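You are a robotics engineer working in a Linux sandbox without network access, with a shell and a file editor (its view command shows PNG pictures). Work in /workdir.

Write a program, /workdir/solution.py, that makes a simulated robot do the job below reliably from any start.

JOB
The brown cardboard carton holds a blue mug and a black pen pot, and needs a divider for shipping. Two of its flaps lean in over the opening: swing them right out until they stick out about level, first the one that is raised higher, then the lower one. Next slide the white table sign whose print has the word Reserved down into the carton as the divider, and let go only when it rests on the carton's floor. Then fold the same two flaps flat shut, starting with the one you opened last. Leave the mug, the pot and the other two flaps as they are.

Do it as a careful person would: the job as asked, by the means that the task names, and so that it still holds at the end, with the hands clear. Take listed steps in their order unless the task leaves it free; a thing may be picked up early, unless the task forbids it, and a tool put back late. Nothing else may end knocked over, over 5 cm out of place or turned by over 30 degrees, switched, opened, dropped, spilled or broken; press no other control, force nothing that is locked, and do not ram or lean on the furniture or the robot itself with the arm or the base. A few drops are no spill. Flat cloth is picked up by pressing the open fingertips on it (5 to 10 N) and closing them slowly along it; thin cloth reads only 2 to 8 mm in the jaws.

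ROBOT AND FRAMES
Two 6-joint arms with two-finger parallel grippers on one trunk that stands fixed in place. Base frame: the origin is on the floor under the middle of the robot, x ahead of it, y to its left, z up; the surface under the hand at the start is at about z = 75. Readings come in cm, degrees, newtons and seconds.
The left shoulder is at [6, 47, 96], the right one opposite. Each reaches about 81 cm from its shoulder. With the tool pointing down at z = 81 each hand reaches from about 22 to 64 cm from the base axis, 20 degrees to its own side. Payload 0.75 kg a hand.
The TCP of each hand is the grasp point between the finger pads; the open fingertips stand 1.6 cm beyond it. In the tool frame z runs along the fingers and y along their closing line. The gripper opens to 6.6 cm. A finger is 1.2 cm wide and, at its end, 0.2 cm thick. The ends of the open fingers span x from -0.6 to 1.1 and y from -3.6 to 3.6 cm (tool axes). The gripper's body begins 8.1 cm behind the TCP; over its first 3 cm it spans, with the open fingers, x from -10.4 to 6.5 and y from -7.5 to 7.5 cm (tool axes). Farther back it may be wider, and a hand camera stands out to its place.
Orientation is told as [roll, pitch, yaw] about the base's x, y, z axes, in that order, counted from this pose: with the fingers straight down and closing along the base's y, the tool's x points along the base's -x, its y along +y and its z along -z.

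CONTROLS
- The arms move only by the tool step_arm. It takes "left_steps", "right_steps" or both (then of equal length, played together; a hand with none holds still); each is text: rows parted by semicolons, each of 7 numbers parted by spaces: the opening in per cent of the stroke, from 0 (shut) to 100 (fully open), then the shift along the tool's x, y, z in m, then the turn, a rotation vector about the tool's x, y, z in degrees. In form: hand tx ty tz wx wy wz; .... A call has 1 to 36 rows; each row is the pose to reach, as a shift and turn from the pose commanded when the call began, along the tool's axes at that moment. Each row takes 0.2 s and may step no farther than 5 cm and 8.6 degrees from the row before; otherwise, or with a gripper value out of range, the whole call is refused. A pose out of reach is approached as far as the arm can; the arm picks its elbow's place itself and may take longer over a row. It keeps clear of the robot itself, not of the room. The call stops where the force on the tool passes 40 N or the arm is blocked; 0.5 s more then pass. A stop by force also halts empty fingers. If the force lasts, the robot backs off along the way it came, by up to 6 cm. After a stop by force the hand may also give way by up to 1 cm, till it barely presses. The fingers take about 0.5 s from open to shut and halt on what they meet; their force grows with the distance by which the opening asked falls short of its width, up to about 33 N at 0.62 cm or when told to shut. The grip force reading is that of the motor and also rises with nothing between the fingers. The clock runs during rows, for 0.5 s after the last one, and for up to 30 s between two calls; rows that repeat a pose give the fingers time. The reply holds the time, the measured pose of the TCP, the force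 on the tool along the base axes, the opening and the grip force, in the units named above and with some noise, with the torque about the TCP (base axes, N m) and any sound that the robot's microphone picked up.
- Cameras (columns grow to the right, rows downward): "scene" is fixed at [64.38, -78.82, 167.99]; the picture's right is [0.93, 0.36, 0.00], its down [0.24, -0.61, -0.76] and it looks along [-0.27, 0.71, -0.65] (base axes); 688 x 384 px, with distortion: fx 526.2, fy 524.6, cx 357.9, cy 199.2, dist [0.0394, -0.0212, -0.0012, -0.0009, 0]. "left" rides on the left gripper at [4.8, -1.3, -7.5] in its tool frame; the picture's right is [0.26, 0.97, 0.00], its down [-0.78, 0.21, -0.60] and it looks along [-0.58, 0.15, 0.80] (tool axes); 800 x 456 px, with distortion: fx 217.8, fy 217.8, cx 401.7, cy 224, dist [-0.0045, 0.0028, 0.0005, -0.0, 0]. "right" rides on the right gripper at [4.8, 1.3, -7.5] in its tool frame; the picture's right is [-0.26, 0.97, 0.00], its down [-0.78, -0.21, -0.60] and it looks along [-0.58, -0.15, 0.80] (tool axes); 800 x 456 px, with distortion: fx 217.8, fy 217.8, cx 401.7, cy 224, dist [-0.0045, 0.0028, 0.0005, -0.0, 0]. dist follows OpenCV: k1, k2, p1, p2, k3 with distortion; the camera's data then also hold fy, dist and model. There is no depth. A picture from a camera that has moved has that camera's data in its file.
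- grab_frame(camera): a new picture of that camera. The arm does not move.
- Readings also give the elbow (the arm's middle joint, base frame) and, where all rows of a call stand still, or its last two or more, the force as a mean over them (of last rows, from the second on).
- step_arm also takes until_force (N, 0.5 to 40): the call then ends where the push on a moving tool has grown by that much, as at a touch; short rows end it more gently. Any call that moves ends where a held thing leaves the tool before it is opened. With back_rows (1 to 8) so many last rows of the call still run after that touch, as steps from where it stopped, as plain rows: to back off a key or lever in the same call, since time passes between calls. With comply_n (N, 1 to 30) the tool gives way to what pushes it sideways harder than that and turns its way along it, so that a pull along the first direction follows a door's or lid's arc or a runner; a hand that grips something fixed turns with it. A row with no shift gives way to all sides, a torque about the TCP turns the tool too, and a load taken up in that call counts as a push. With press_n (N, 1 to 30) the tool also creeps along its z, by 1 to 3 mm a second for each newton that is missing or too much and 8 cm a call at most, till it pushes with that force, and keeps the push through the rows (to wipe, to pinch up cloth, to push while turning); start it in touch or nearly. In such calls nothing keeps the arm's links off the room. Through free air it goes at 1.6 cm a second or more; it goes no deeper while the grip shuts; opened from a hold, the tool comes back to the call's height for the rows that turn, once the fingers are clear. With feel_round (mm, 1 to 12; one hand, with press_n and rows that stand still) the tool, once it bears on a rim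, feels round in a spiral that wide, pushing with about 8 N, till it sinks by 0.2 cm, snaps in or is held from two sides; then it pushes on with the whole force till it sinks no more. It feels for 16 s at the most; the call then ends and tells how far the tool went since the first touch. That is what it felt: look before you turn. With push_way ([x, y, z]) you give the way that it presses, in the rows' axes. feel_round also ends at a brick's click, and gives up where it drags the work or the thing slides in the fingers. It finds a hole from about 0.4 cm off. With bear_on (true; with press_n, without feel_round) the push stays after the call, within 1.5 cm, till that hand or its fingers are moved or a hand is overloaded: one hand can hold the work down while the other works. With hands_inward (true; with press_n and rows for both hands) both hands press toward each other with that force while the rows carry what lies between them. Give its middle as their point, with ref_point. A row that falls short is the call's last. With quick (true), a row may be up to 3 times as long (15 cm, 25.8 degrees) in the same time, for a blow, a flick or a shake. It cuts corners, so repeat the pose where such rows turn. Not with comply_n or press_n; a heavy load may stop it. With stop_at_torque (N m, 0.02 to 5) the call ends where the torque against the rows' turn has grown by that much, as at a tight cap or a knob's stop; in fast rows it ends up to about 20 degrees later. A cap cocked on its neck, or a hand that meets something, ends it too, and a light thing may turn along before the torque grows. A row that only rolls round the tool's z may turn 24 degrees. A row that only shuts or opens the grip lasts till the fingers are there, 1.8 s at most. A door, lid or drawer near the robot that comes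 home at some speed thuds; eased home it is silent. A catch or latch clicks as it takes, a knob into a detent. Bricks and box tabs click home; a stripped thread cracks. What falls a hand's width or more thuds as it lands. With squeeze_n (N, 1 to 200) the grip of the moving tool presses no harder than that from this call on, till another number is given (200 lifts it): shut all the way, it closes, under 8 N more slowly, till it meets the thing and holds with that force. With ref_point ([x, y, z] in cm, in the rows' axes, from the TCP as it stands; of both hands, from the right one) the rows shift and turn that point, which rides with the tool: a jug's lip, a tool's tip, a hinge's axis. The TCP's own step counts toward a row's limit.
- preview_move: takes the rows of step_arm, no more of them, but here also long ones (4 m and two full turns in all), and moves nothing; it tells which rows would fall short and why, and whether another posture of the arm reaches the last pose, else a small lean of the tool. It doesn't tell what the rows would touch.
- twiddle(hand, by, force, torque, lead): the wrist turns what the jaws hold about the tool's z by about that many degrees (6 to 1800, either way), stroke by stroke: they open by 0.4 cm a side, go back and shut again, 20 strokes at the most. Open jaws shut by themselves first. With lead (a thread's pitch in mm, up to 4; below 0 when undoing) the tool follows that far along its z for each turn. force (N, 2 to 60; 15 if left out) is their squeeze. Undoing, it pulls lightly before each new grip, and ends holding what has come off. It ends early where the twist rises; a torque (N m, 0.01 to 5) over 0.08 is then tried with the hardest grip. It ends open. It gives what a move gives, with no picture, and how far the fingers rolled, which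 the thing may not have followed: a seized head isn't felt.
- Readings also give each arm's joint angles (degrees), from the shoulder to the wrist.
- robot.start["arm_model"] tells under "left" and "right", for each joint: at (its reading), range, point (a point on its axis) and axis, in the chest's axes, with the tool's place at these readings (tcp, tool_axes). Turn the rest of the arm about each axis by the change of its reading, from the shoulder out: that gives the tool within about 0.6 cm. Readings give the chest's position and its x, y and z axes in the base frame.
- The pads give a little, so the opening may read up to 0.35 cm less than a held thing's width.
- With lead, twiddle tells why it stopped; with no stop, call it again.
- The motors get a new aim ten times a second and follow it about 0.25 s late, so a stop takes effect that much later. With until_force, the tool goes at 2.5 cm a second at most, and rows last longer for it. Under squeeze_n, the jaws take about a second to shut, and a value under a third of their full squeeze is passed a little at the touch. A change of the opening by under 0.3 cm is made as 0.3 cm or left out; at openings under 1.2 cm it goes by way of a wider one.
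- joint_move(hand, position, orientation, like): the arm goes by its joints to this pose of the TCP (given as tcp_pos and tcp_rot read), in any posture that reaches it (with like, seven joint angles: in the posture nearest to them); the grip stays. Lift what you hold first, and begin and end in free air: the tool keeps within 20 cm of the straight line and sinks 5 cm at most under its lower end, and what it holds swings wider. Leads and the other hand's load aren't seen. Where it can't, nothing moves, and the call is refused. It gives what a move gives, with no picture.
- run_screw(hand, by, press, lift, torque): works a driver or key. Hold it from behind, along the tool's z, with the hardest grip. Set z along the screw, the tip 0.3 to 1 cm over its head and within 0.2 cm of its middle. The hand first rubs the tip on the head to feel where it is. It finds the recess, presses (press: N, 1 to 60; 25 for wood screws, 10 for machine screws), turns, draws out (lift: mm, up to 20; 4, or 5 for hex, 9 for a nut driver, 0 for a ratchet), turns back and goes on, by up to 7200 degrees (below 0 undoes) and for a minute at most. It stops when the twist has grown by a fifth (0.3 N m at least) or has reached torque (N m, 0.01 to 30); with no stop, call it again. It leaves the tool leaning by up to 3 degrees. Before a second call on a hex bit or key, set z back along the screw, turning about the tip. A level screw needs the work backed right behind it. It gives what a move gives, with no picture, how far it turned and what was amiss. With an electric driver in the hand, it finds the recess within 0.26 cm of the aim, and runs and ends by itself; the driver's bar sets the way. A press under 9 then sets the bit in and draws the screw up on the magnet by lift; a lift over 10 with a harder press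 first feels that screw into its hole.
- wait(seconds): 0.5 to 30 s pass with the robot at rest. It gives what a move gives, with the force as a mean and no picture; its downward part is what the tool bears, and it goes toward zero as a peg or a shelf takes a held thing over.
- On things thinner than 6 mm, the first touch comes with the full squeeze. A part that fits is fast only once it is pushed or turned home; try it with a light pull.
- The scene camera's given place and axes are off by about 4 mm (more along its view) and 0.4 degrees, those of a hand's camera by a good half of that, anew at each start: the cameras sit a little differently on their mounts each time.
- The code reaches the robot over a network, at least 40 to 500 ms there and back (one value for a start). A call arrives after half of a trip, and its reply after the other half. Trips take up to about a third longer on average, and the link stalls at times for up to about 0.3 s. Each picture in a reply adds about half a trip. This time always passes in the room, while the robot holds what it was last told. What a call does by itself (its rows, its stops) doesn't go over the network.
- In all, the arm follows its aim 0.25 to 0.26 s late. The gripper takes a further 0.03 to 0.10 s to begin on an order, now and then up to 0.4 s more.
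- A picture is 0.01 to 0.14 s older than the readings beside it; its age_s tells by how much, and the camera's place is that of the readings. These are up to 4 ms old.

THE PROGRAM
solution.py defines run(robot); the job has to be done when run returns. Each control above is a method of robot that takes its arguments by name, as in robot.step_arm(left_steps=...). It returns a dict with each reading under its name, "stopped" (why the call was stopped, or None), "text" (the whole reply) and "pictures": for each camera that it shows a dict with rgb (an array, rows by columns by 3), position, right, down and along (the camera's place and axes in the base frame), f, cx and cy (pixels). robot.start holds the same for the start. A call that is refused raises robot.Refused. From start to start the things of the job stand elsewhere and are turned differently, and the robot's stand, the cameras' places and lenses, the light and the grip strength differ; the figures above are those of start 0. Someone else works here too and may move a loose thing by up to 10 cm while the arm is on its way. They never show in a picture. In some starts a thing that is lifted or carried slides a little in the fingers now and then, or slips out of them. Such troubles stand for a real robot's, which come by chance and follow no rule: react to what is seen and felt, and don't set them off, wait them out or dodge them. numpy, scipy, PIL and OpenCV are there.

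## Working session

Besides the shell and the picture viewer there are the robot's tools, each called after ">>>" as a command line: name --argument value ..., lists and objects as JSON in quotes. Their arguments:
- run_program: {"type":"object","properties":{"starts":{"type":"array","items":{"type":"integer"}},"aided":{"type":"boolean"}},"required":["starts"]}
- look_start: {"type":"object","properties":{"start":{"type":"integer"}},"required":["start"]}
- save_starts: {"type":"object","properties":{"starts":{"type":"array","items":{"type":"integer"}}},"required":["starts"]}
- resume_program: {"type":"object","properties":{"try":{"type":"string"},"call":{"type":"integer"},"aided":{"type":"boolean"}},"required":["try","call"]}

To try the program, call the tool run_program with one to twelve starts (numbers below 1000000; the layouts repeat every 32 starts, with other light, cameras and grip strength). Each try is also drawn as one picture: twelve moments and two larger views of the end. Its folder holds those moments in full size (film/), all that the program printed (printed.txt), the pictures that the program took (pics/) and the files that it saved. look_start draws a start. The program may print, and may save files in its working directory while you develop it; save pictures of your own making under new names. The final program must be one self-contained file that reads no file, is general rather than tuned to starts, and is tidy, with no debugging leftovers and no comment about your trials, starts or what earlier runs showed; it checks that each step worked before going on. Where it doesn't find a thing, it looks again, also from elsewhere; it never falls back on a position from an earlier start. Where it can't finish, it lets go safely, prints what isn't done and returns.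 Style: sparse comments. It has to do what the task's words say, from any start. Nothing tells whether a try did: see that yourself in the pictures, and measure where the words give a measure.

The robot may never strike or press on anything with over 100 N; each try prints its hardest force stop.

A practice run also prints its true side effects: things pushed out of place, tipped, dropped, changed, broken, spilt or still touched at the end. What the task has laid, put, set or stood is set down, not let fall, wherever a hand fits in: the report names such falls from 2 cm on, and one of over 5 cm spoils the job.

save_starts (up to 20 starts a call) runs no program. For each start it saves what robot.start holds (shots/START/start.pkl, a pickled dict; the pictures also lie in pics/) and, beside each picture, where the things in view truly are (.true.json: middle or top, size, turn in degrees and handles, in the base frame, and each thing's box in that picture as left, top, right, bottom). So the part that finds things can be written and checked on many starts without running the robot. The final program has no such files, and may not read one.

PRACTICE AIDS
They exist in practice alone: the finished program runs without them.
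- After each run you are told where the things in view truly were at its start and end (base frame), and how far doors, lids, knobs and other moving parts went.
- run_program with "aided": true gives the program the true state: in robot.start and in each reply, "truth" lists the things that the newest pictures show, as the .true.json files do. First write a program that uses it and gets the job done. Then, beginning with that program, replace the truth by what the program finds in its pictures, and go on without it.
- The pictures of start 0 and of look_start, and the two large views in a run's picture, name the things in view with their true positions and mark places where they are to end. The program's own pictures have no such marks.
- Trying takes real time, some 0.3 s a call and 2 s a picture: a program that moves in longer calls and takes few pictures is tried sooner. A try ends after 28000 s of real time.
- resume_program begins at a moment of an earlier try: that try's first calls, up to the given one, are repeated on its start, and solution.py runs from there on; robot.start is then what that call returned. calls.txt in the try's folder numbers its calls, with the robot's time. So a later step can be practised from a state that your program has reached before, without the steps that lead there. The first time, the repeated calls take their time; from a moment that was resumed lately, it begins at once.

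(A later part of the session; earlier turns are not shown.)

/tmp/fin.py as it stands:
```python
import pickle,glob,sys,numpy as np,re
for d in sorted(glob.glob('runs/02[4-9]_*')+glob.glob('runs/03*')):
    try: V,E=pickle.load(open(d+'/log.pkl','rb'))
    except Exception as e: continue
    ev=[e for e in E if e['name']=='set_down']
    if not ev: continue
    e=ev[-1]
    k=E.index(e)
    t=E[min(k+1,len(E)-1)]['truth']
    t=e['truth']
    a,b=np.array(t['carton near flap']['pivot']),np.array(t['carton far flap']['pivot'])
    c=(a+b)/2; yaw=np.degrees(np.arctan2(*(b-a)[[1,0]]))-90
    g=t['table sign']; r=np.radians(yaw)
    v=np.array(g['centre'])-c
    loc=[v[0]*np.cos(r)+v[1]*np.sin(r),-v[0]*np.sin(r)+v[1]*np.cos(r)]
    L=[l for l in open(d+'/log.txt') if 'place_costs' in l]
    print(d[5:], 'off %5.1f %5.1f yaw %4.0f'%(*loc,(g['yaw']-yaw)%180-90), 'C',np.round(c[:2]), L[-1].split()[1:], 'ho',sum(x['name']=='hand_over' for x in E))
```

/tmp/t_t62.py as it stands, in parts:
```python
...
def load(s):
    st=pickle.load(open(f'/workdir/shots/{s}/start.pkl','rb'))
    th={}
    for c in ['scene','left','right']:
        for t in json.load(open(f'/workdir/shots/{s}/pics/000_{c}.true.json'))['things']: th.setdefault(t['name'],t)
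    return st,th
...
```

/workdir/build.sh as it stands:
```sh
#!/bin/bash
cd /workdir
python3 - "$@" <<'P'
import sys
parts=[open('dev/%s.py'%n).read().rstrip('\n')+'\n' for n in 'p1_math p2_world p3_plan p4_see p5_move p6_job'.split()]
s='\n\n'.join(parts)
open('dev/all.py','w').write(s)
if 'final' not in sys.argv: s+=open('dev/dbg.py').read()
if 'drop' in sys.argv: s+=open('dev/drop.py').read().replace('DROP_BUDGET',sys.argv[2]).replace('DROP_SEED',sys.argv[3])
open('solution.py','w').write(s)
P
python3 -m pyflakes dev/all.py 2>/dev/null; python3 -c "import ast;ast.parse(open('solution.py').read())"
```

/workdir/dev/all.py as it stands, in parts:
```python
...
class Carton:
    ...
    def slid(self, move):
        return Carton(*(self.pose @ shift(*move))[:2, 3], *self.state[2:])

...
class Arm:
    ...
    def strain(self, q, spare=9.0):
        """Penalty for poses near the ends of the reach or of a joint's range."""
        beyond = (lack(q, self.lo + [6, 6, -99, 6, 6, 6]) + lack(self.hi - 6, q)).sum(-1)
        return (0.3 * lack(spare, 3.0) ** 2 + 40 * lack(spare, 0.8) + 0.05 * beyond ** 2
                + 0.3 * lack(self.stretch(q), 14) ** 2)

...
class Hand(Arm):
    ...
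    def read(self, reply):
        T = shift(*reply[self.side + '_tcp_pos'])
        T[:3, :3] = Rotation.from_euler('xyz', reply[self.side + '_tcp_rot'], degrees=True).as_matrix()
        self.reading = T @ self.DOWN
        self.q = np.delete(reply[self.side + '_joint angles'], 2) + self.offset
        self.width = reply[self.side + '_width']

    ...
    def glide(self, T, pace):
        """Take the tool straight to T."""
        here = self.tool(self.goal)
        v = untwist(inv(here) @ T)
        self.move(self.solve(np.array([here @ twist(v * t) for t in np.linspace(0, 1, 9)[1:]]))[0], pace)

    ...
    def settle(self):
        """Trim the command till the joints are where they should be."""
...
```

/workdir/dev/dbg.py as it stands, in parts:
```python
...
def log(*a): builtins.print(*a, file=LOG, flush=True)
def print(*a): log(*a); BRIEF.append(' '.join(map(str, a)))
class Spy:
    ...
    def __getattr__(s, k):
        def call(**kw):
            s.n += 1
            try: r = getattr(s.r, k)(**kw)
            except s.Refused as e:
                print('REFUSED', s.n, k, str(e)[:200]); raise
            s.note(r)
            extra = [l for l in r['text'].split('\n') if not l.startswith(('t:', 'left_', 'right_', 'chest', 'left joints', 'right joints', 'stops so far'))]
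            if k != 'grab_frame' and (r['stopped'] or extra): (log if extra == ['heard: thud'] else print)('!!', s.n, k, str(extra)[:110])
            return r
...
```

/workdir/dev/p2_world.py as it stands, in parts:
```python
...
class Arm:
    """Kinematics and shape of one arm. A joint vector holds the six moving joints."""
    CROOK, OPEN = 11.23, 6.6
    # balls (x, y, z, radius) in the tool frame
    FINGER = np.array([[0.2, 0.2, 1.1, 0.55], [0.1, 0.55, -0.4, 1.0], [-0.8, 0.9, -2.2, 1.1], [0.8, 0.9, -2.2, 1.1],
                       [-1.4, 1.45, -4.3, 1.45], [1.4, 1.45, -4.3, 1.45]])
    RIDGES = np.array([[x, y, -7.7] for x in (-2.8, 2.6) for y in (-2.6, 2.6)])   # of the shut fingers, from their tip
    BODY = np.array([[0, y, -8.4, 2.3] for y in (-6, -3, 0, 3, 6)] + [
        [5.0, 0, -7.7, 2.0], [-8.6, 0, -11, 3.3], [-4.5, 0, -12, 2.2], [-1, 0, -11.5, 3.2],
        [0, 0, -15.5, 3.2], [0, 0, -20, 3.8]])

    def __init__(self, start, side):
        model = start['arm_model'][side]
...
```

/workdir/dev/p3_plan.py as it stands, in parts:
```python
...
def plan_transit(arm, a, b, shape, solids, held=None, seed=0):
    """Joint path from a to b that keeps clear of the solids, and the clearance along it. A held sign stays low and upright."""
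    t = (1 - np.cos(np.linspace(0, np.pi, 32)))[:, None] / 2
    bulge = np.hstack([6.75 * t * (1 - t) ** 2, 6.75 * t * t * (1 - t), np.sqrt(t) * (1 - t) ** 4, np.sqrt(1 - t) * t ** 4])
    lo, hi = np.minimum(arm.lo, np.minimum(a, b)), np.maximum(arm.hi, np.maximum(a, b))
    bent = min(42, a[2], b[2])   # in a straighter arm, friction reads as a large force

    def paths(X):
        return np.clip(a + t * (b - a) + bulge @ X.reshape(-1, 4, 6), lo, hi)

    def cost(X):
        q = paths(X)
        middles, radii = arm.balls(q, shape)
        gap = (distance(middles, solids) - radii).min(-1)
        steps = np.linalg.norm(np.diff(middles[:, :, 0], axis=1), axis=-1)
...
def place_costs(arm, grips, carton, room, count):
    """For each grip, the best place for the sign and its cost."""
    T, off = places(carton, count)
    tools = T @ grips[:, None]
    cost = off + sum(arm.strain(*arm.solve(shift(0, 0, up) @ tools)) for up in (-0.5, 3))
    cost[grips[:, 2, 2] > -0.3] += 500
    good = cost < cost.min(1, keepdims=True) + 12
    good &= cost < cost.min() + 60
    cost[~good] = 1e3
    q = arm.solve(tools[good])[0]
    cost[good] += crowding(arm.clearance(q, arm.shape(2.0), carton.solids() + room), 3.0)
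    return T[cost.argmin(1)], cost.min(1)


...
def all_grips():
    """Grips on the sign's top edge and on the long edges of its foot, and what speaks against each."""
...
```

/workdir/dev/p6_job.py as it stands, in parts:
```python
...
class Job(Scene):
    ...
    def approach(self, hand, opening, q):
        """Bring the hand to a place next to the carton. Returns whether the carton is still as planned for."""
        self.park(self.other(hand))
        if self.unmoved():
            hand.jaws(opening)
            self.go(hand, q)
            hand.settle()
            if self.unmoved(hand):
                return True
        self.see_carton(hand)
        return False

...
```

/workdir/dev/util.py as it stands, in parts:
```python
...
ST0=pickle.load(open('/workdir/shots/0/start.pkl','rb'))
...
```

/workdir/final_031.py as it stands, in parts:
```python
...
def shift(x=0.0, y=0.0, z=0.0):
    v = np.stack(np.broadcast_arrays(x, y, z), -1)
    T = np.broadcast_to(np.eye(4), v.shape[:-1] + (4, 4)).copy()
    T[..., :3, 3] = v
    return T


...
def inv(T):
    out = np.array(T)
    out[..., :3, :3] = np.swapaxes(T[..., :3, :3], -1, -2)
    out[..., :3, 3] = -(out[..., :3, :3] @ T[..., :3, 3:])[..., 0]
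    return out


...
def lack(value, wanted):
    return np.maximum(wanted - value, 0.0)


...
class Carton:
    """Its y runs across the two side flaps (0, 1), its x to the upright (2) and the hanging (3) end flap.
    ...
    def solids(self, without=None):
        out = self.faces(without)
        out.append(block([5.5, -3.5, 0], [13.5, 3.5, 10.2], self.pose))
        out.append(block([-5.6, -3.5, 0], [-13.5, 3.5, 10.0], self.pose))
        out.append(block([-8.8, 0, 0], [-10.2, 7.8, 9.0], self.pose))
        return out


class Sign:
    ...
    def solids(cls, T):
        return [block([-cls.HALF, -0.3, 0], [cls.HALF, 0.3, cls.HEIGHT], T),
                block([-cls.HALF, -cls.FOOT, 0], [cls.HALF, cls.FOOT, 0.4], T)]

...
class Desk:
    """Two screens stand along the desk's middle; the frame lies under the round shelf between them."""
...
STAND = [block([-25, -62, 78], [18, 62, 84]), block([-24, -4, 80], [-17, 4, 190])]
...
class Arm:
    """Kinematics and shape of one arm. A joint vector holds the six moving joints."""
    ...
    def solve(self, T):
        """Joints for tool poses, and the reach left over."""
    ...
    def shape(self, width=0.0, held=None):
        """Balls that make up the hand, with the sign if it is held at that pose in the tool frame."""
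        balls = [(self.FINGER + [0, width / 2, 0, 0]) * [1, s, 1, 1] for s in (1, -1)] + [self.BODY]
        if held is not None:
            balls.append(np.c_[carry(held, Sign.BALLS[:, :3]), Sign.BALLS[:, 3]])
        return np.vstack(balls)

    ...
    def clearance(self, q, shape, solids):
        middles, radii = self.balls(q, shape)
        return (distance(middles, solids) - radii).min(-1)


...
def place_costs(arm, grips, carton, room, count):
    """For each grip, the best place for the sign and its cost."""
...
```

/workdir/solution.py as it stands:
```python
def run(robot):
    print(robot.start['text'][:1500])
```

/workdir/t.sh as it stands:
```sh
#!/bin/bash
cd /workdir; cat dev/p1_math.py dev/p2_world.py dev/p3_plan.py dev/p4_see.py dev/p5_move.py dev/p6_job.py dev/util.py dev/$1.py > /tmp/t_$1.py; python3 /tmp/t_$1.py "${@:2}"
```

>>> resume_program --try "runs/031_start211" --call 109 --aided true

```text
start 211: the program ran to its end; ended at 345 s after 0 calls; force stops 0; side effects: sign is still touched; sign does not stay where it was left; picture: runs/032_start211/film.png
truly, at the start (base frame, cm): carton near flap middle [64.8, -17.2, 94.0], turned to -35.1 degrees (shut -90.0, open 104.0); carton far flap middle [54.0, -1.8, 91.9], turned to -60.2 degrees (shut -90.0, open 72.0); table sign middle [43.7, 23.8, 80.4], turned 109.0 degrees; rubber stamp middle [38.0, -82.0, 78.9], turned -90.0 degrees; place card middle [30.0, -73.3, 75.1], turned -92.0 degrees; place card middle [30.0, -56.3, 75.1], turned -85.0 degrees; carton room flap middle [43.1, -19.8, 85.0], turned to 128.2 degrees (shut -90.0, open 128.0); ink pad middle [31.4, -97.0, 75.6], turned -90.0 degrees; ink pad lid middle [38.9, -97.0, 75.5], turned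 to 178.0 degrees (shut 0.0, open 178.0); microfibre cloth middle [56.8, -64.8, 75.3], its own corners [[69.6, -76.2, 75.3], [68.4, -52.9, 75.4], [44.8, -53.9, 75.3], [45.9, -77.2, 75.3]], 100% lying open; open carton middle [58.8, -8.7, 82.0], turned 35.0 degrees; carton wall flap middle [70.7, -0.3, 96.6], turned to 3.0 degrees (shut -90.0, open 3.0)
truly, at the end (base frame, cm): carton near flap middle [68.7, -21.5, 87.5], turned to 98.1 degrees (shut -90.0, open 104.0); carton far flap middle [43.6, 12.2, 87.4], turned to 98.8 degrees (shut -90.0, open 72.0); table sign middle [57.0, -7.1, 83.8], turned 132.0 degrees; open carton middle [56.1, -4.7, 82.0], turned 37.0 degrees; mug middle [47.6, -9.1, 80.1], turned 128.0 degrees; pen pot middle [64.0, 0.8, 80.3], turned 35.0 degrees; carton room flap middle [40.8, -16.1, 85.0], turned to 128.6 degrees (shut -90.0, open 128.0); carton wall flap middle [67.8, 4.0, 96.6], turned to 3.0 degrees (shut -90.0, open 3.0); wet wipes pack middle [79.3, -35.5, 92.6]; place card middle [30.0, -56.3, 75.1], turned -85.0 degrees
truly, parts that move: carton near flap turns from -90 (shut) to 104 (open) degrees: -35.1 at the start, -35.2 to 98.1 on the way, 98.1 at the end; carton far flap turns from -90 (shut) to 72 (open) degrees: -60.2 at the start, -62.5 to 98.8 on the way, 98.8 at the end; carton room flap turns from -90 (shut) to 128 (open) degrees: 128.2 at the start, 128.2 to 128.6 on the way, 128.6 at the end; ink pad lid turns from 0 (shut) to 178 (open) degrees: 178 at the start, 178 to 178 on the way, 178 at the end; carton wall flap turns from -90 (shut) to 3 (open) degrees: 3 at the start, 3 to 3 on the way, 3 at the end
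t: 344.7
left_tcp_pos: [53.26, -2.68, 87.12]
left_tcp_rot: [1.0, -28.3, -46.6]
left_contact_force: [-21.8, 22.9, -2.1]
left_ft_torque: [-0.19, -0.28, -0.06]
left_width: 0.36
left_gripper_force: 33.5
left_joint angles: [46.8, 61.1, 0.0, 30.0, -1.3, 60.7, 0.7]
left_elbow: [26.01, 25.81, 105.29]
right_tcp_pos: [22.1, -49.89, 116.64]
right_tcp_rot: [-1.0, -4.7, -0.1]
right_contact_force: [4.3, 0.0, 2.2]
right_ft_torque: [0.04, -0.07, -0.02]
right_width: 0.0
right_gripper_force: 25.4
right_joint angles: [-9.8, -35.4, 0.0, 100.5, -0.2, 110.1, -9.8]
right_elbow: [-6.3, -44.9, 123.9]
left joints allow a turn about the tool's z of: [170.0, -170.0]
chest position: [-0.01, -0.02, 96.0]
chest axes: [[1.0, 0.0, 0.0], [0.0, 1.0, 0.0], [0.0, 0.0, 1.0]]
```

```bash
cd /workdir; cp final_031.py solution.py; cat > dev/t63.py <<'E'
old=Arm.strain
def new(self,q,spare=9.0): return old(self,q,spare)+float(sys.argv[1])*lack(spare,2.3)**2
for d in sorted(glob.glob('runs/02[4-8]_*')+glob.glob('runs/030*')):
    V,E=pickle.load(open(d+'/log.pkl','rb')); k=[i for i,e in enumerate(E) if e['name']=='set_down'][-1]
    e=[e for e in E[:k] if any(h is not None for h in e['held'])][-1]
    k=[i for i,h in enumerate(e['held']) if h is not None][0]; held=e['held'][k]
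    c=Carton(*e['carton']); room=STAND+Desk(*e['desk'][:2,3],0).solids(); arm=Arm(ST0,['left','right'][k]); out=[]; m=[]
    for f in (old,new):
        Arm.strain=f
        T,cost=place_costs(arm,inv(held)[None],c,room,3000)
        L=inv(c.pose)@T[0]; q,sp=arm.solve(shift(z=np.array([-0.5,4]))@T[0]@inv(held)); m.append(q[:,2].min())
        out+=['| cost %4.1f'%cost[0],L[:2,3],'yaw %3.0f'%(np.degrees(np.arctan2(L[1,0],L[0,0]))%180-90),'tilt %.0f'%np.degrees(np.arccos(L[2,2])),'elbow',q[:,2].round(),'gap %.1f'%arm.clearance(q[0],arm.shape(2.0),c.solids()+room)]
    if min(m)<50: print(d[5:],*out)
E
./t.sh t63 3
```

```text
024_start99 | cost  1.7 [-0.   1.4] yaw   2 tilt 0 elbow [53. 49.] gap 1.4 | cost  1.7 [-0.   1.4] yaw   2 tilt 0 elbow [53. 49.] gap 1.4
025_start102 | cost  1.9 [-0.4 -0.6] yaw  -4 tilt 2 elbow [43. 38.] gap 1.4 | cost  2.1 [-0.4 -0.6] yaw  -3 tilt 4 elbow [46. 41.] gap 1.5
025_start103 | cost  0.3 [-0.   0.1] yaw  -0 tilt 0 elbow [48. 44.] gap 2.0 | cost  0.3 [-0.   0.1] yaw  -0 tilt 0 elbow [48. 44.] gap 2.0
026_start108 | cost  0.2 [ 0.2 -0.2] yaw   0 tilt 0 elbow [47. 42.] gap 2.4 | cost  0.2 [ 0.2 -0.2] yaw   0 tilt 0 elbow [47. 42.] gap 2.4
026_start111 | cost  1.6 [-0.4 -0.2] yaw  -3 tilt 3 elbow [45. 40.] gap 1.7 | cost  1.7 [-0.4 -0.3] yaw  -5 tilt 2 elbow [46. 40.] gap 1.7
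027_start115 | cost  3.4 [ 0.1 -1.7] yaw   0 tilt 2 elbow [48. 45.] gap 1.3 | cost  3.4 [ 0.1 -1.7] yaw   0 tilt 2 elbow [48. 45.] gap 1.3
027_start117 | cost  0.3 [-0. -0.] yaw  -0 tilt 0 elbow [53. 50.] gap 1.9 | cost  0.3 [-0. -0.] yaw  -0 tilt 0 elbow [53. 50.] gap 1.9
027_start119 | cost  3.5 [-0.5  1. ] yaw   2 tilt 2 elbow [40. 34.] gap 1.3 | cost  4.1 [-0.1  1.2] yaw   1 tilt 5 elbow [45. 40.] gap 1.2
028_start121 | cost  0.6 [0. 0.] yaw   0 tilt 0 elbow [53. 50.] gap 1.7 | cost  0.6 [0. 0.] yaw   0 tilt 0 elbow [53. 50.] gap 1.7
028_start123 | cost  2.4 [-0.5  0.1] yaw   4 tilt 3 elbow [41. 36.] gap 1.8 | cost  2.5 [-0.6  0.1] yaw   3 tilt 5 elbow [46. 42.] gap 1.9
028_start124 | cost  0.4 [-0.4 -0.2] yaw  -0 tilt 0 elbow [48. 44.] gap 2.0 | cost  0.4 [-0.4 -0.2] yaw  -0 tilt 0 elbow [48. 44.] gap 2.0
030_start125 | cost  2.5 [ 0.3 -1.2] yaw   2 tilt 2 elbow [43. 38.] gap 1.0 | cost  2.8 [ 0.4 -1.4] yaw   1 tilt 2 elbow [44. 40.] gap 1.1
030_start99 | cost  0.1 [0.  0.3] yaw  -0 tilt 0 elbow [52. 48.] gap 2.5 | cost  0.1 [0.  0.3] yaw  -0 tilt 0 elbow [52. 48.] gap 2.5
```

```bash
cd /workdir; python3 - <<'E'
p='dev/p3_plan.py'; s=open(p).read()
old="""    tools = T @ grips[:, None]
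    cost = off + sum(arm.strain(*arm.solve(shift(0, 0, up) @ tools)) for up in (-0.5, 3))
"""
new="""    tools = T @ grips[:, None]
    ends = [arm.solve(shift(z=up) @ tools) for up in (-0.5, 4)]
    cost = off + sum(arm.strain(q, spare) + 3 * lack(spare, 2.3) ** 2 for q, spare in ends)
"""
assert old in s; open(p,'w').write(s.replace(old,new))
p='dev/dbg.py'; s=open(p).read()
s=s.replace("""            if k != 'grab_frame' and (r['stopped']""","""            for side in ('left', 'right'):
                if k == 'step_arm' and side + '_steps' in kw:
                    F = np.linalg.norm(r[side + '_contact_force'])
                    if F > 22: log('     F', s.n, side, '%.0f elbow %.0f' % (F, r[side + '_joint angles'][3]))
            if k != 'grab_frame' and (r['stopped']""")
open(p,'w').write(s)
E
./build.sh
```

```text
(no output)
```

>>> run_program --starts '[211,115,123,119,99,102]' --aided true

```text
start 211: the program ran to its end; ended at 515 s after 169 calls; force stops 0; side effects: none; picture: runs/033_start211/film.png
truly, at the start (base frame, cm): carton near flap middle [64.8, -17.2, 94.0], turned to -35.1 degrees (shut -90.0, open 104.0); carton far flap middle [54.0, -1.8, 91.9], turned to -60.2 degrees (shut -90.0, open 72.0); table sign middle [43.7, 23.8, 80.4], turned 109.0 degrees; rubber stamp middle [38.0, -82.0, 78.9], turned -90.0 degrees; place card middle [30.0, -73.3, 75.1], turned -92.0 degrees; place card middle [30.0, -56.3, 75.1], turned -85.0 degrees; carton room flap middle [43.1, -19.8, 85.0], turned to 128.2 degrees (shut -90.0, open 128.0); ink pad middle [31.4, -97.0, 75.6], turned -90.0 degrees; ink pad lid middle [38.9, -97.0, 75.5], turned to 178.0 degrees (shut 0.0, open 178.0); microfibre cloth middle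 [56.8, -64.8, 75.3], its own corners [[69.6, -76.2, 75.3], [68.4, -52.9, 75.4], [44.8, -53.9, 75.3], [45.9, -77.2, 75.3]], 100% lying open; open carton middle [58.8, -8.7, 82.0], turned 35.0 degrees; carton wall flap middle [70.7, -0.3, 96.6], turned to 3.0 degrees (shut -90.0, open 3.0)
truly, at the end (base frame, cm): carton near flap middle [62.8, -14.3, 88.5], turned to -90.0 degrees (shut -90.0, open 104.0); carton far flap middle [54.4, -2.0, 88.5], turned to -90.0 degrees (shut -90.0, open 72.0); table sign middle [61.0, -9.6, 80.8], turned 140.0 degrees; place card middle [30.0, -56.3, 75.1], turned -85.0 degrees
truly, parts that move: carton near flap turns from -90 (shut) to 104 (open) degrees: -35.1 at the start, -90 to 98.9 on the way, -90 at the end; carton far flap turns from -90 (shut) to 72 (open) degrees: -60.2 at the start, -90 to 99.9 on the way, -90 at the end; carton room flap turns from -90 (shut) to 128 (open) degrees: 128.2 at the start, 128.2 to 129.2 on the way, 129.2 at the end; ink pad lid turns from 0 (shut) to 178 (open) degrees: 178 at the start, 178 to 178 on the way, 178 at the end; carton wall flap turns from -90 (shut) to 3 (open) degrees: 3 at the start, 3 to 3.2 on the way, 3.1 at the end; back leaf of the table 9 card turns from 0 (shut) to 180 (open) degrees: -0 at the start, -0 to -0 on the way, -0 at the end
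slide | f0>99 | f1>99 | pick | set_down | f1>-90 | f0>-90 | slide | 169 calls 514 s, 332 MB, cpu 124 s

start 115: the program ran to its end; ended at 493 s after 167 calls; force stops 0; side effects: none; picture: runs/033_start115/film.png
truly, at the start (base frame, cm): carton near flap middle [64.8, -17.2, 94.0], turned to -35.1 degrees (shut -90.0, open 104.0); carton far flap middle [54.0, -1.8, 91.9], turned to -60.2 degrees (shut -90.0, open 72.0); table sign middle [43.7, 23.8, 80.4], turned 109.0 degrees; carton room flap middle [43.1, -19.8, 85.0], turned to 128.2 degrees (shut -90.0, open 128.0); mug middle [50.0, -12.7, 80.1], turned 125.0 degrees; open carton middle [58.8, -8.7, 82.0], turned 35.0 degrees; carton wall flap middle [70.7, -0.3, 96.6], turned to 3.0 degrees (shut -90.0, open 3.0)
truly, at the end (base frame, cm): carton near flap middle [62.8, -14.6, 88.5], turned to -90.0 degrees (shut -90.0, open 104.0); carton far flap middle [54.5, -2.2, 88.5], turned to -90.0 degrees (shut -90.0, open 72.0); table sign middle [60.4, -10.9, 80.8], turned 132.0 degrees; place card middle [30.0, -56.3, 75.1], turned -85.0 degrees
truly, parts that move: carton near flap turns from -90 (shut) to 104 (open) degrees: -35.1 at the start, -90 to 99.4 on the way, -90 at the end; carton far flap turns from -90 (shut) to 72 (open) degrees: -60.2 at the start, -90 to 100.3 on the way, -90 at the end; carton room flap turns from -90 (shut) to 128 (open) degrees: 128.2 at the start, 128.2 to 129.6 on the way, 129.6 at the end; carton wall flap turns from -90 (shut) to 3 (open) degrees: 3 at the start, 3 to 3.1 on the way, 3 at the end; back leaf of the table 9 card turns from 0 (shut) to 180 (open) degrees: -0 at the start, -0 to -0 on the way, -0 at the end
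slide | f0>97 | f1>99 | pick | set_down | f1>-90 | f0>-89 | slide | 167 calls 493 s, 332 MB, cpu 132 s

start 123: the program ran to its end; ended at 546 s after 192 calls; force stops 0; side effects: none; picture: runs/033_start123/film.png
truly, at the start (base frame, cm): carton near flap middle [64.0, -24.6, 94.0], turned to -35.1 degrees (shut -90.0, open 104.0); carton far flap middle [53.2, -9.2, 91.9], turned to -60.2 degrees (shut -90.0, open 72.0); table sign middle [54.4, 27.5, 80.4], turned 7.0 degrees; carton room flap middle [42.3, -27.1, 85.0], turned to 128.2 degrees (shut -90.0, open 128.0); mug middle [49.2, -20.1, 80.1], turned 125.0 degrees; open carton middle [58.0, -16.1, 82.0], turned 35.0 degrees; carton wall flap middle [69.9, -7.7, 96.6], turned to 3.0 degrees (shut -90.0, open 3.0); place card middle [30.4, -54.0, 75.1], turned -85.0 degrees; back leaf of the table 9 card middle [30.4, -54.0, 75.0], turned to -0.0 degrees (shut 0.0, open 180.0); pen pot middle [65.8, -10.6, 80.3], turned 35.0 degrees
truly, at the end (base frame, cm): carton near flap middle [62.5, -22.1, 88.5], turned to -90.0 degrees (shut -90.0, open 104.0); carton far flap middle [54.1, -9.7, 88.5], turned to -90.0 degrees (shut -90.0, open 72.0); table sign middle [58.2, -17.4, 80.8], turned 126.0 degrees; place card middle [30.4, -54.0, 75.1], turned -85.0 degrees; carton room flap middle [42.5, -26.7, 84.9], turned to 129.1 degrees (shut -90.0, open 128.0)
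truly, parts that move: carton near flap turns from -90 (shut) to 104 (open) degrees: -35.1 at the start, -90 to 99.6 on the way, -90 at the end; carton far flap turns from -90 (shut) to 72 (open) degrees: -60.2 at the start, -90 to 97.2 on the way, -90 at the end; carton room flap turns from -90 (shut) to 128 (open) degrees: 128.2 at the start, 128.2 to 129.1 on the way, 129.1 at the end; carton wall flap turns from -90 (shut) to 3 (open) degrees: 3 at the start, 2.9 to 3.1 on the way, 2.9 at the end; back leaf of the table 9 card turns from 0 (shut) to 180 (open) degrees: -0 at the start, -0 to -0 on the way, -0 at the end; back leaf of the table 8 card turns from 0 (shut) to 180 (open) degrees: -0 at the start, -0 to -0 on the way, -0 at the end; right cable flap turns from 0 (shut) to 100 (open) degrees: -0 at the start, -0 to -0 on the way, -0 at the end
slide | f0>100 | f1>98 | pick | Setback: the sign does not show under the hand. | pick | hand_over | set_down | f1>-88 | f0>-89 | slide | 192 calls 546 s, 334 MB, cpu 140 s

start 119: the program ran to its end; ended at 403 s after 155 calls; force stops 1, the hardest at 40 N; side effects: none; picture: runs/033_start119/film.png
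truly, at the start (base frame, cm): carton near flap middle [52.9, -10.8, 94.0], turned to -35.1 degrees (shut -90.0, open 104.0); carton far flap middle [52.9, 8.0, 91.9], turned to -60.2 degrees (shut -90.0, open 72.0); table sign middle [43.4, 32.7, 80.4], turned 152.0 degrees; carton room flap middle [33.7, -0.5, 85.0], turned to 128.2 degrees (shut -90.0, open 128.0); ink pad middle [41.4, -77.0, 75.6], turned -90.0 degrees; rubber stamp middle [48.0, -62.0, 78.9], turned -90.0 degrees; ink pad lid middle [48.9, -77.0, 75.5], turned to 178.0 degrees (shut 0.0, open 178.0); place card middle [40.0, -56.5, 75.1], turned -92.0 degrees; mug middle [43.4, 1.4, 80.1], turned 90.0 degrees; blue pen cap middle [35.0, -93.1, 75.6], turned -110.0 degrees; pen middle [40.4, -95.1, 75.5], turned -110.0 degrees; open carton middle [52.9, -0.4, 82.0], turned 0.0 degrees; carton wall flap middle [67.4, -0.3, 96.6], turned to 3.0 degrees (shut -90.0, open 3.0); black marker pen cap middle [43.7, -100.9, 76.0], turned 100.0 degrees; place card middle [40.0, -39.5, 75.1], turned -85.0 degrees; marker pen middle [48.9, -100.0, 75.9], turned 100.0 degrees
truly, at the end (base frame, cm): carton near flap middle [52.9, -7.9, 88.5], turned to -90.0 degrees (shut -90.0, open 104.0); carton far flap middle [52.9, 7.1, 88.5], turned to -90.0 degrees (shut -90.0, open 72.0); table sign middle [52.6, 0.3, 80.8], turned 97.0 degrees
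truly, parts that move: carton near flap turns from -90 (shut) to 104 (open) degrees: -35.1 at the start, -90 to 94.1 on the way, -90 at the end; carton far flap turns from -90 (shut) to 72 (open) degrees: -60.2 at the start, -90 to 97.6 on the way, -90 at the end; carton room flap turns from -90 (shut) to 128 (open) degrees: 128.2 at the start, 128.2 to 128.8 on the way, 128.8 at the end; ink pad lid turns from 0 (shut) to 178 (open) degrees: 178 at the start, 178 to 178 on the way, 178 at the end; carton wall flap turns from -90 (shut) to 3 (open) degrees: 3 at the start, 3 to 3.1 on the way, 3.1 at the end; back leaf of the table 9 card turns from 0 (shut) to 180 (open) degrees: -0 at the start, -0 to -0 on the way, -0 at the end
f0>93 | f1>96 | pick | !! 94 step_arm ['stopped in row 2 (left hand): the force on the tool passed its limit at 40 N (the readings are from after th | set_down | Setback: the left arm was stopped: stopped in row 2 (left hand): the force on the tool passed its limit at 40 N (the readings are from after the stop); the commanded pose is now the measured one. | set_down | f1>-89 | f0>-89 | 155 calls 403 s, 333 MB, cpu 116 s

start 99: the program ran to its end; ended at 411 s after 143 calls; force stops 0; side effects: none; picture: runs/033_start99/film.png
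truly, at the start (base frame, cm): carton near flap middle [37.7, 0.7, 94.0], turned to -35.1 degrees (shut -90.0, open 104.0); carton far flap middle [41.5, -17.7, 91.9], turned to -60.2 degrees (shut -90.0, open 72.0); table sign middle [46.9, 37.9, 80.4], turned -124.0 degrees; carton top [39.8, -9.5, 75.4], turned -168.0 degrees; carton wall flap middle [25.6, -12.5, 96.6], turned to 3.0 degrees (shut -90.0, open 3.0); pen pot middle [30.5, -11.4, 80.3], turned -168.0 degrees; open carton middle [39.8, -9.5, 82.0], turned -168.0 degrees; mug middle [49.5, -9.3, 80.1], turned -78.0 degrees; carton room flap middle [58.6, -5.6, 85.0], turned to 128.2 degrees (shut -90.0, open 128.0)
truly, at the end (base frame, cm): carton near flap middle [38.3, -2.2, 88.5], turned to -90.0 degrees (shut -90.0, open 104.0); carton far flap middle [41.3, -16.9, 88.5], turned to -90.0 degrees (shut -90.0, open 72.0); table sign middle [39.9, -9.1, 80.8], turned 102.0 degrees; carton wall flap middle [25.5, -12.5, 96.6], turned to 3.1 degrees (shut -90.0, open 3.0); place card middle [35.0, -47.2, 75.1], turned -85.0 degrees
truly, parts that move: carton near flap turns from -90 (shut) to 104 (open) degrees: -35.1 at the start, -90 to 98.8 on the way, -90 at the end; carton far flap turns from -90 (shut) to 72 (open) degrees: -60.2 at the start, -90 to 96.1 on the way, -90 at the end; carton wall flap turns from -90 (shut) to 3 (open) degrees: 3 at the start, 3 to 3.1 on the way, 3.1 at the end; carton room flap turns from -90 (shut) to 128 (open) degrees: 128.2 at the start, 128.2 to 128.9 on the way, 128.9 at the end; right cable flap turns from 0 (shut) to 100 (open) degrees: -0 at the start, -0 to -0 on the way, -0 at the end
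f0>97 | f1>96 | pick | set_down | f1>-89 | f0>-90 | 143 calls 411 s, 333 MB, cpu 117 s

start 102: the program ran to its end; ended at 442 s after 158 calls; force stops 0; side effects: none; picture: runs/033_start102/film.png
truly, at the start (base frame, cm): carton near flap middle [56.0, -14.8, 94.0], turned to -35.1 degrees (shut -90.0, open 104.0); carton far flap middle [57.1, 4.0, 91.9], turned to -60.2 degrees (shut -90.0, open 72.0); table sign middle [52.9, 29.4, 80.4], turned 124.0 degrees; carton room flap middle [37.4, -3.3, 85.0], turned to 128.2 degrees (shut -90.0, open 128.0); rubber stamp middle [38.0, -87.0, 78.9], turned -90.0 degrees; place card middle [30.0, -58.6, 75.1], turned -92.0 degrees; mug middle [47.2, -2.1, 80.1], turned 87.0 degrees; microfibre cloth middle [56.8, -69.8, 75.3], its own corners [[69.6, -81.2, 75.3], [68.4, -57.9, 75.4], [44.8, -58.9, 75.3], [45.9, -82.2, 75.3]], 100% lying open; ink pad middle [31.4, -102.0, 75.6], turned -90.0 degrees; ink pad lid middle [38.9, -102.0, 75.5], turned to 178.0 degrees (shut 0.0, open 178.0); open carton middle [56.6, -4.4, 82.0], turned -3.0 degrees; place card middle [30.0, -41.6, 75.1], turned -85.0 degrees; back leaf of the table 9 card middle [30.0, -41.6, 75.0], turned to -0.0 degrees (shut 0.0, open 180.0)
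truly, at the end (base frame, cm): carton near flap middle [56.2, -11.9, 88.5], turned to -90.0 degrees (shut -90.0, open 104.0); carton far flap middle [57.0, 3.1, 88.5], turned to -90.0 degrees (shut -90.0, open 72.0); table sign middle [56.1, -4.2, 80.8], turned 84.0 degrees; place card middle [30.0, -58.6, 75.1], turned -92.0 degrees; place card middle [30.0, -41.6, 75.1], turned -85.0 degrees
truly, parts that move: carton near flap turns from -90 (shut) to 104 (open) degrees: -35.1 at the start, -90 to 95.5 on the way, -90 at the end; carton far flap turns from -90 (shut) to 72 (open) degrees: -60.2 at the start, -90 to 97.8 on the way, -90 at the end; carton room flap turns from -90 (shut) to 128 (open) degrees: 128.2 at the start, 128.2 to 128.9 on the way, 128.9 at the end; ink pad lid turns from 0 (shut) to 178 (open) degrees: 178 at the start, 178 to 178 on the way, 178 at the end; back leaf of the table 9 card turns from 0 (shut) to 180 (open) degrees: -0 at the start, -0 to -0 on the way, -0 at the end; carton wall flap turns from -90 (shut) to 3 (open) degrees: 3 at the start, 3 to 3.1 on the way, 3.1 at the end; right cable flap turns from 0 (shut) to 100 (open) degrees: -0 at the start, -0 to -0 on the way, -0 at the end
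f0>96 | f1>99 | pick | hand_over | set_down | f1>-90 | f0>-89 | 158 calls 442 s, 333 MB, cpu 121 s
```

```bash
cd /workdir; for s in 119 211 115 123 99 102; do echo "== $s"; grep "^     F \|!!.*stopp\|set_down\|place_costs" runs/033_start$s/log.txt | cut -c1-60 | tr -s ' ' | tr '\n' ';'; echo; done; grep -h "" runs/033_start119/calls.txt | sed -n 88,97p | tr '\n' ';'; python3 /tmp/fin.py | grep ^033
```

```text
== 119
 F 25 left 22 elbow 62; F 26 left 23 elbow 62; F 37 right 23 elbow 57; F 66 left 25 elbow 66; F 67 left 23 elbow 67; place_costs left 1.9; place_costs right 1.3; place_costs left 4.1; place_costs left 4.6; place_costs left 3.9; F 92 left 31 elbow 42;!! 94 step_arm ['stopped in row 2 (left hand): the force on ; 95 271s set_down() raised C [ 53. -0.8 0.2 96.8 96.; place_costs left 2.0; place_costs right 1.5; place_costs left 4.7; place_costs left 4.7; place_costs left 4.0; F 106 left 28 elbow 41; F 115 left 22 elbow 46; F 117 left 23 elbow 46; F 118 left 32 elbow 50; 119 308s set_down() C [ 53.1 -0.7 0.2 94.2 98.6 2.; F 128 left 26 elbow 60; F 130 left 24 elbow 74;
== 211
 F 12 right 26 elbow 58; F 36 right 26 elbow 58; F 39 right 25 elbow 59; F 46 right 29 elbow 49; F 49 right 32 elbow 46; F 50 right 29 elbow 43; F 51 right 38 elbow 45; F 64 right 25 elbow 58; F 72 right 25 elbow 52; F 78 right 27 elbow 60; F 79 right 25 elbow 60; place_costs left 8.8; place_costs right 44.0; F 85 right 26 elbow 58; F 86 right 24 elbow 58; place_costs left 3.6; F 100 right 27 elbow 58; F 101 right 24 elbow 58; place_costs left 17.1; place_costs left 15.9; F 106 left 25 elbow 60; F 108 left 32 elbow 50; F 119 left 25 elbow 65; 120 358s set_down() C [ 56.9 -4.5 36.7 97.8 98.9 2.; F 129 right 25 elbow 66; F 131 right 29 elbow 58; F 132 right 25 elbow 58; F 134 right 23 elbow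 70; F 146 right 23 elbow 66; F 147 right 25 elbow 66;
== 115
 F 11 right 24 elbow 59; F 35 right 28 elbow 58; F 36 right 25 elbow 58; F 38 right 25 elbow 59; F 47 right 29 elbow 47; F 48 right 35 elbow 44; F 49 right 37 elbow 46; F 56 right 23 elbow 52; F 62 right 29 elbow 60; F 63 right 27 elbow 60; F 65 right 22 elbow 75; F 66 right 22 elbow 76; place_costs left 8.6; place_costs right 35.3; F 84 right 25 elbow 58; F 85 right 24 elbow 58; place_costs left 3.4; F 99 right 25 elbow 60; place_costs left 12.7; place_costs left 12.9; F 106 left 22 elbow 50; F 118 left 25 elbow 66; 119 343s set_down() C [ 56.7 -4.5 36.7 97. 98.9 0.; F 128 right 26 elbow 66; F 130 right 26 elbow 69; F 131 right 25 elbow 69; F 133 right 24 elbow 72; F 134 right 22 elbow 72; F 143 right 25 elbow 68;
== 123
 F 22 left 24 elbow 58; F 23 left 23 elbow 58; F 47 right 31 elbow 48; F 69 right 23 elbow 57; F 76 right 24 elbow 60; F 77 right 24 elbow 60; place_costs left 35.9; place_costs right 2.9; place_costs left 35.7; place_costs right 3.0; place_costs left 43.1; place_costs left 43.1; F 113 left 23 elbow 69; F 114 left 26 elbow 58; place_costs left 36.5; F 126 left 26 elbow 72; place_costs right 4.7; place_costs right 4.1; place_costs right 3.6; F 143 right 26 elbow 46; 147 417s set_down() C [ 56.3 -13.5 35.8 100.5 97. 3.;
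== 99
 F 26 left 24 elbow 59; F 52 right 22 elbow 63; F 62 right 25 elbow 56; F 64 right 23 elbow 70; place_costs left 0.3; place_costs right 0.0; place_costs left 0.5; F 87 right 24 elbow 59; place_costs left 0.4; place_costs left 0.4; F 93 left 33 elbow 48; F 102 left 28 elbow 47; F 103 left 27 elbow 47; F 104 left 24 elbow 47; 107 300s set_down() C [ 40. -9.5 191.1 98.1 96. 4.; F 118 right 22 elbow 63; F 133 left 27 elbow 55; F 134 left 25 elbow 55; F 136 left 28 elbow 59;
== 102
 F 20 left 23 elbow 65; F 33 right 23 elbow 60; F 34 right 23 elbow 60; F 58 left 30 elbow 48; F 59 left 25 elbow 46; F 62 left 23 elbow 65; F 63 left 23 elbow 63; place_costs left 17.5; place_costs right 1.7; place_costs left 100.9; place_costs left 100.9; place_costs left 101.8; place_costs right 1.8; place_costs right 1.7; place_costs right 1.5; 122 331s set_down() C [ 57.1 -4.8 356.7 96.8 98.6 2.; F 126 left 22 elbow 69;
88 250.8 s grab_frame;89 250.9 s grab_frame;90 251.2 s grab_frame;91 258.5 s step_arm;92 267.3 s step_arm;93 269.1 s step_arm;94 270.5 s step_arm;95 271.3 s joint_move;96 274.9 s step_arm;97 276.1 s step_arm;033_start102 off  -0.5   0.2 yaw   -3 C [57. -4.] ['right', '1.5'] ho 1
033_start115 off   0.1  -3.4 yaw    8 C [56. -4.] ['left', '12.9'] ho 0
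033_start119 off  -0.3   0.7 yaw    7 C [53. -0.] ['left', '4.0'] ho 0
033_start123 off  -0.8  -1.3 yaw    2 C [ 56. -13.] ['right', '3.6'] ho 1
033_start211 off   1.2  -2.7 yaw   15 C [56. -5.] ['left', '15.9'] ho 0
033_start99 off  -0.2  -0.5 yaw    0 C [ 40. -10.] ['left', '0.4'] ho 0
```

```bash
cd /workdir; cat > dev/t64.py <<'E'
grips,own=all_grips()
for d in sorted(glob.glob('runs/02[4-8]_*')+glob.glob('runs/030*')):
    V,E=pickle.load(open(d+'/log.pkl','rb')); e=[e for e in E if e['name']=='set_down'][-1]
    c=Carton(*e['carton']); room=STAND+Desk(*e['desk'][:2,3],0).solids(); arms=[Arm(ST0,'left'),Arm(ST0,'right')]
    t=time.time(); r=[min((own+place_costs(a,grips,c.slid([0,y]),room,20)[1]).min() for a in arms) for y in (0,)]
    if r[0]>2.5:
        r+=[min((own+place_costs(a,grips,c.slid([0,y]),room,20)[1]).min() for a in arms) for y in (2.5,5,7.5,-2.5,-5)]
        print(d[5:],int(d.split('start')[1])%32,np.array(r),'%.1f s'%(time.time()-t))
E
./t.sh t64
```

```text
025_start102 6 [ 5.8  6.2 13.7  8.3  2.8  1.6] 0.2 s
026_start111 15 [4.7 4.9 5.1 6.  4.6 4.6] 0.2 s
027_start115 19 [16.4  8.5  2.3  0.9 19.6 33.5] 0.2 s
027_start119 23 [4.4 3.5 1.9 0.9 2.7 1. ] 0.3 s
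028_start123 27 [6.4 6.6 7.3 7.4 6.3 6.3] 0.2 s
030_start115 19 [16.2  8.3  2.3  0.9 19.5 32.6] 0.2 s
```

```bash
cd /workdir; python3 - <<'E'
p='dev/p6_job.py'; s=open(p).read()
old="""        hand.settle()
        hand.glide(shift(z=3) @ T, 0.5)
"""
new="""        if hand.q[2] > Arm.BENT + 10:
            hand.settle()
        hand.glide(shift(z=3) @ T, 0.5)
"""
assert old in s; open(p,'w').write(s.replace(old,new))
p='dev/p3_plan.py'; s=open(p).read()
old="""    bent = min(42, a[2], b[2])   # in a straighter arm, friction reads as a large force
"""
new="""    bent = min(Arm.BENT, a[2], b[2])
"""
assert old in s; open(p,'w').write(s.replace(old,new))
p='dev/p2_world.py'; s=open(p).read()
old="""    CROOK, OPEN = 11.23, 6.6
"""
new="""    CROOK, OPEN = 11.23, 6.6
    BENT = 42   # with a straighter elbow, the joints' friction reads as a large force
"""
assert old in s; open(p,'w').write(s.replace(old,new))
E
./build.sh final; cp solution.py final_034.py; grep -n "BENT" solution.py
```

```text
242:    BENT = 42   # with a straighter elbow, the joints' friction reads as a large force
511:    bent = min(Arm.BENT, a[2], b[2])
1759:        if hand.q[2] > Arm.BENT + 10:
```

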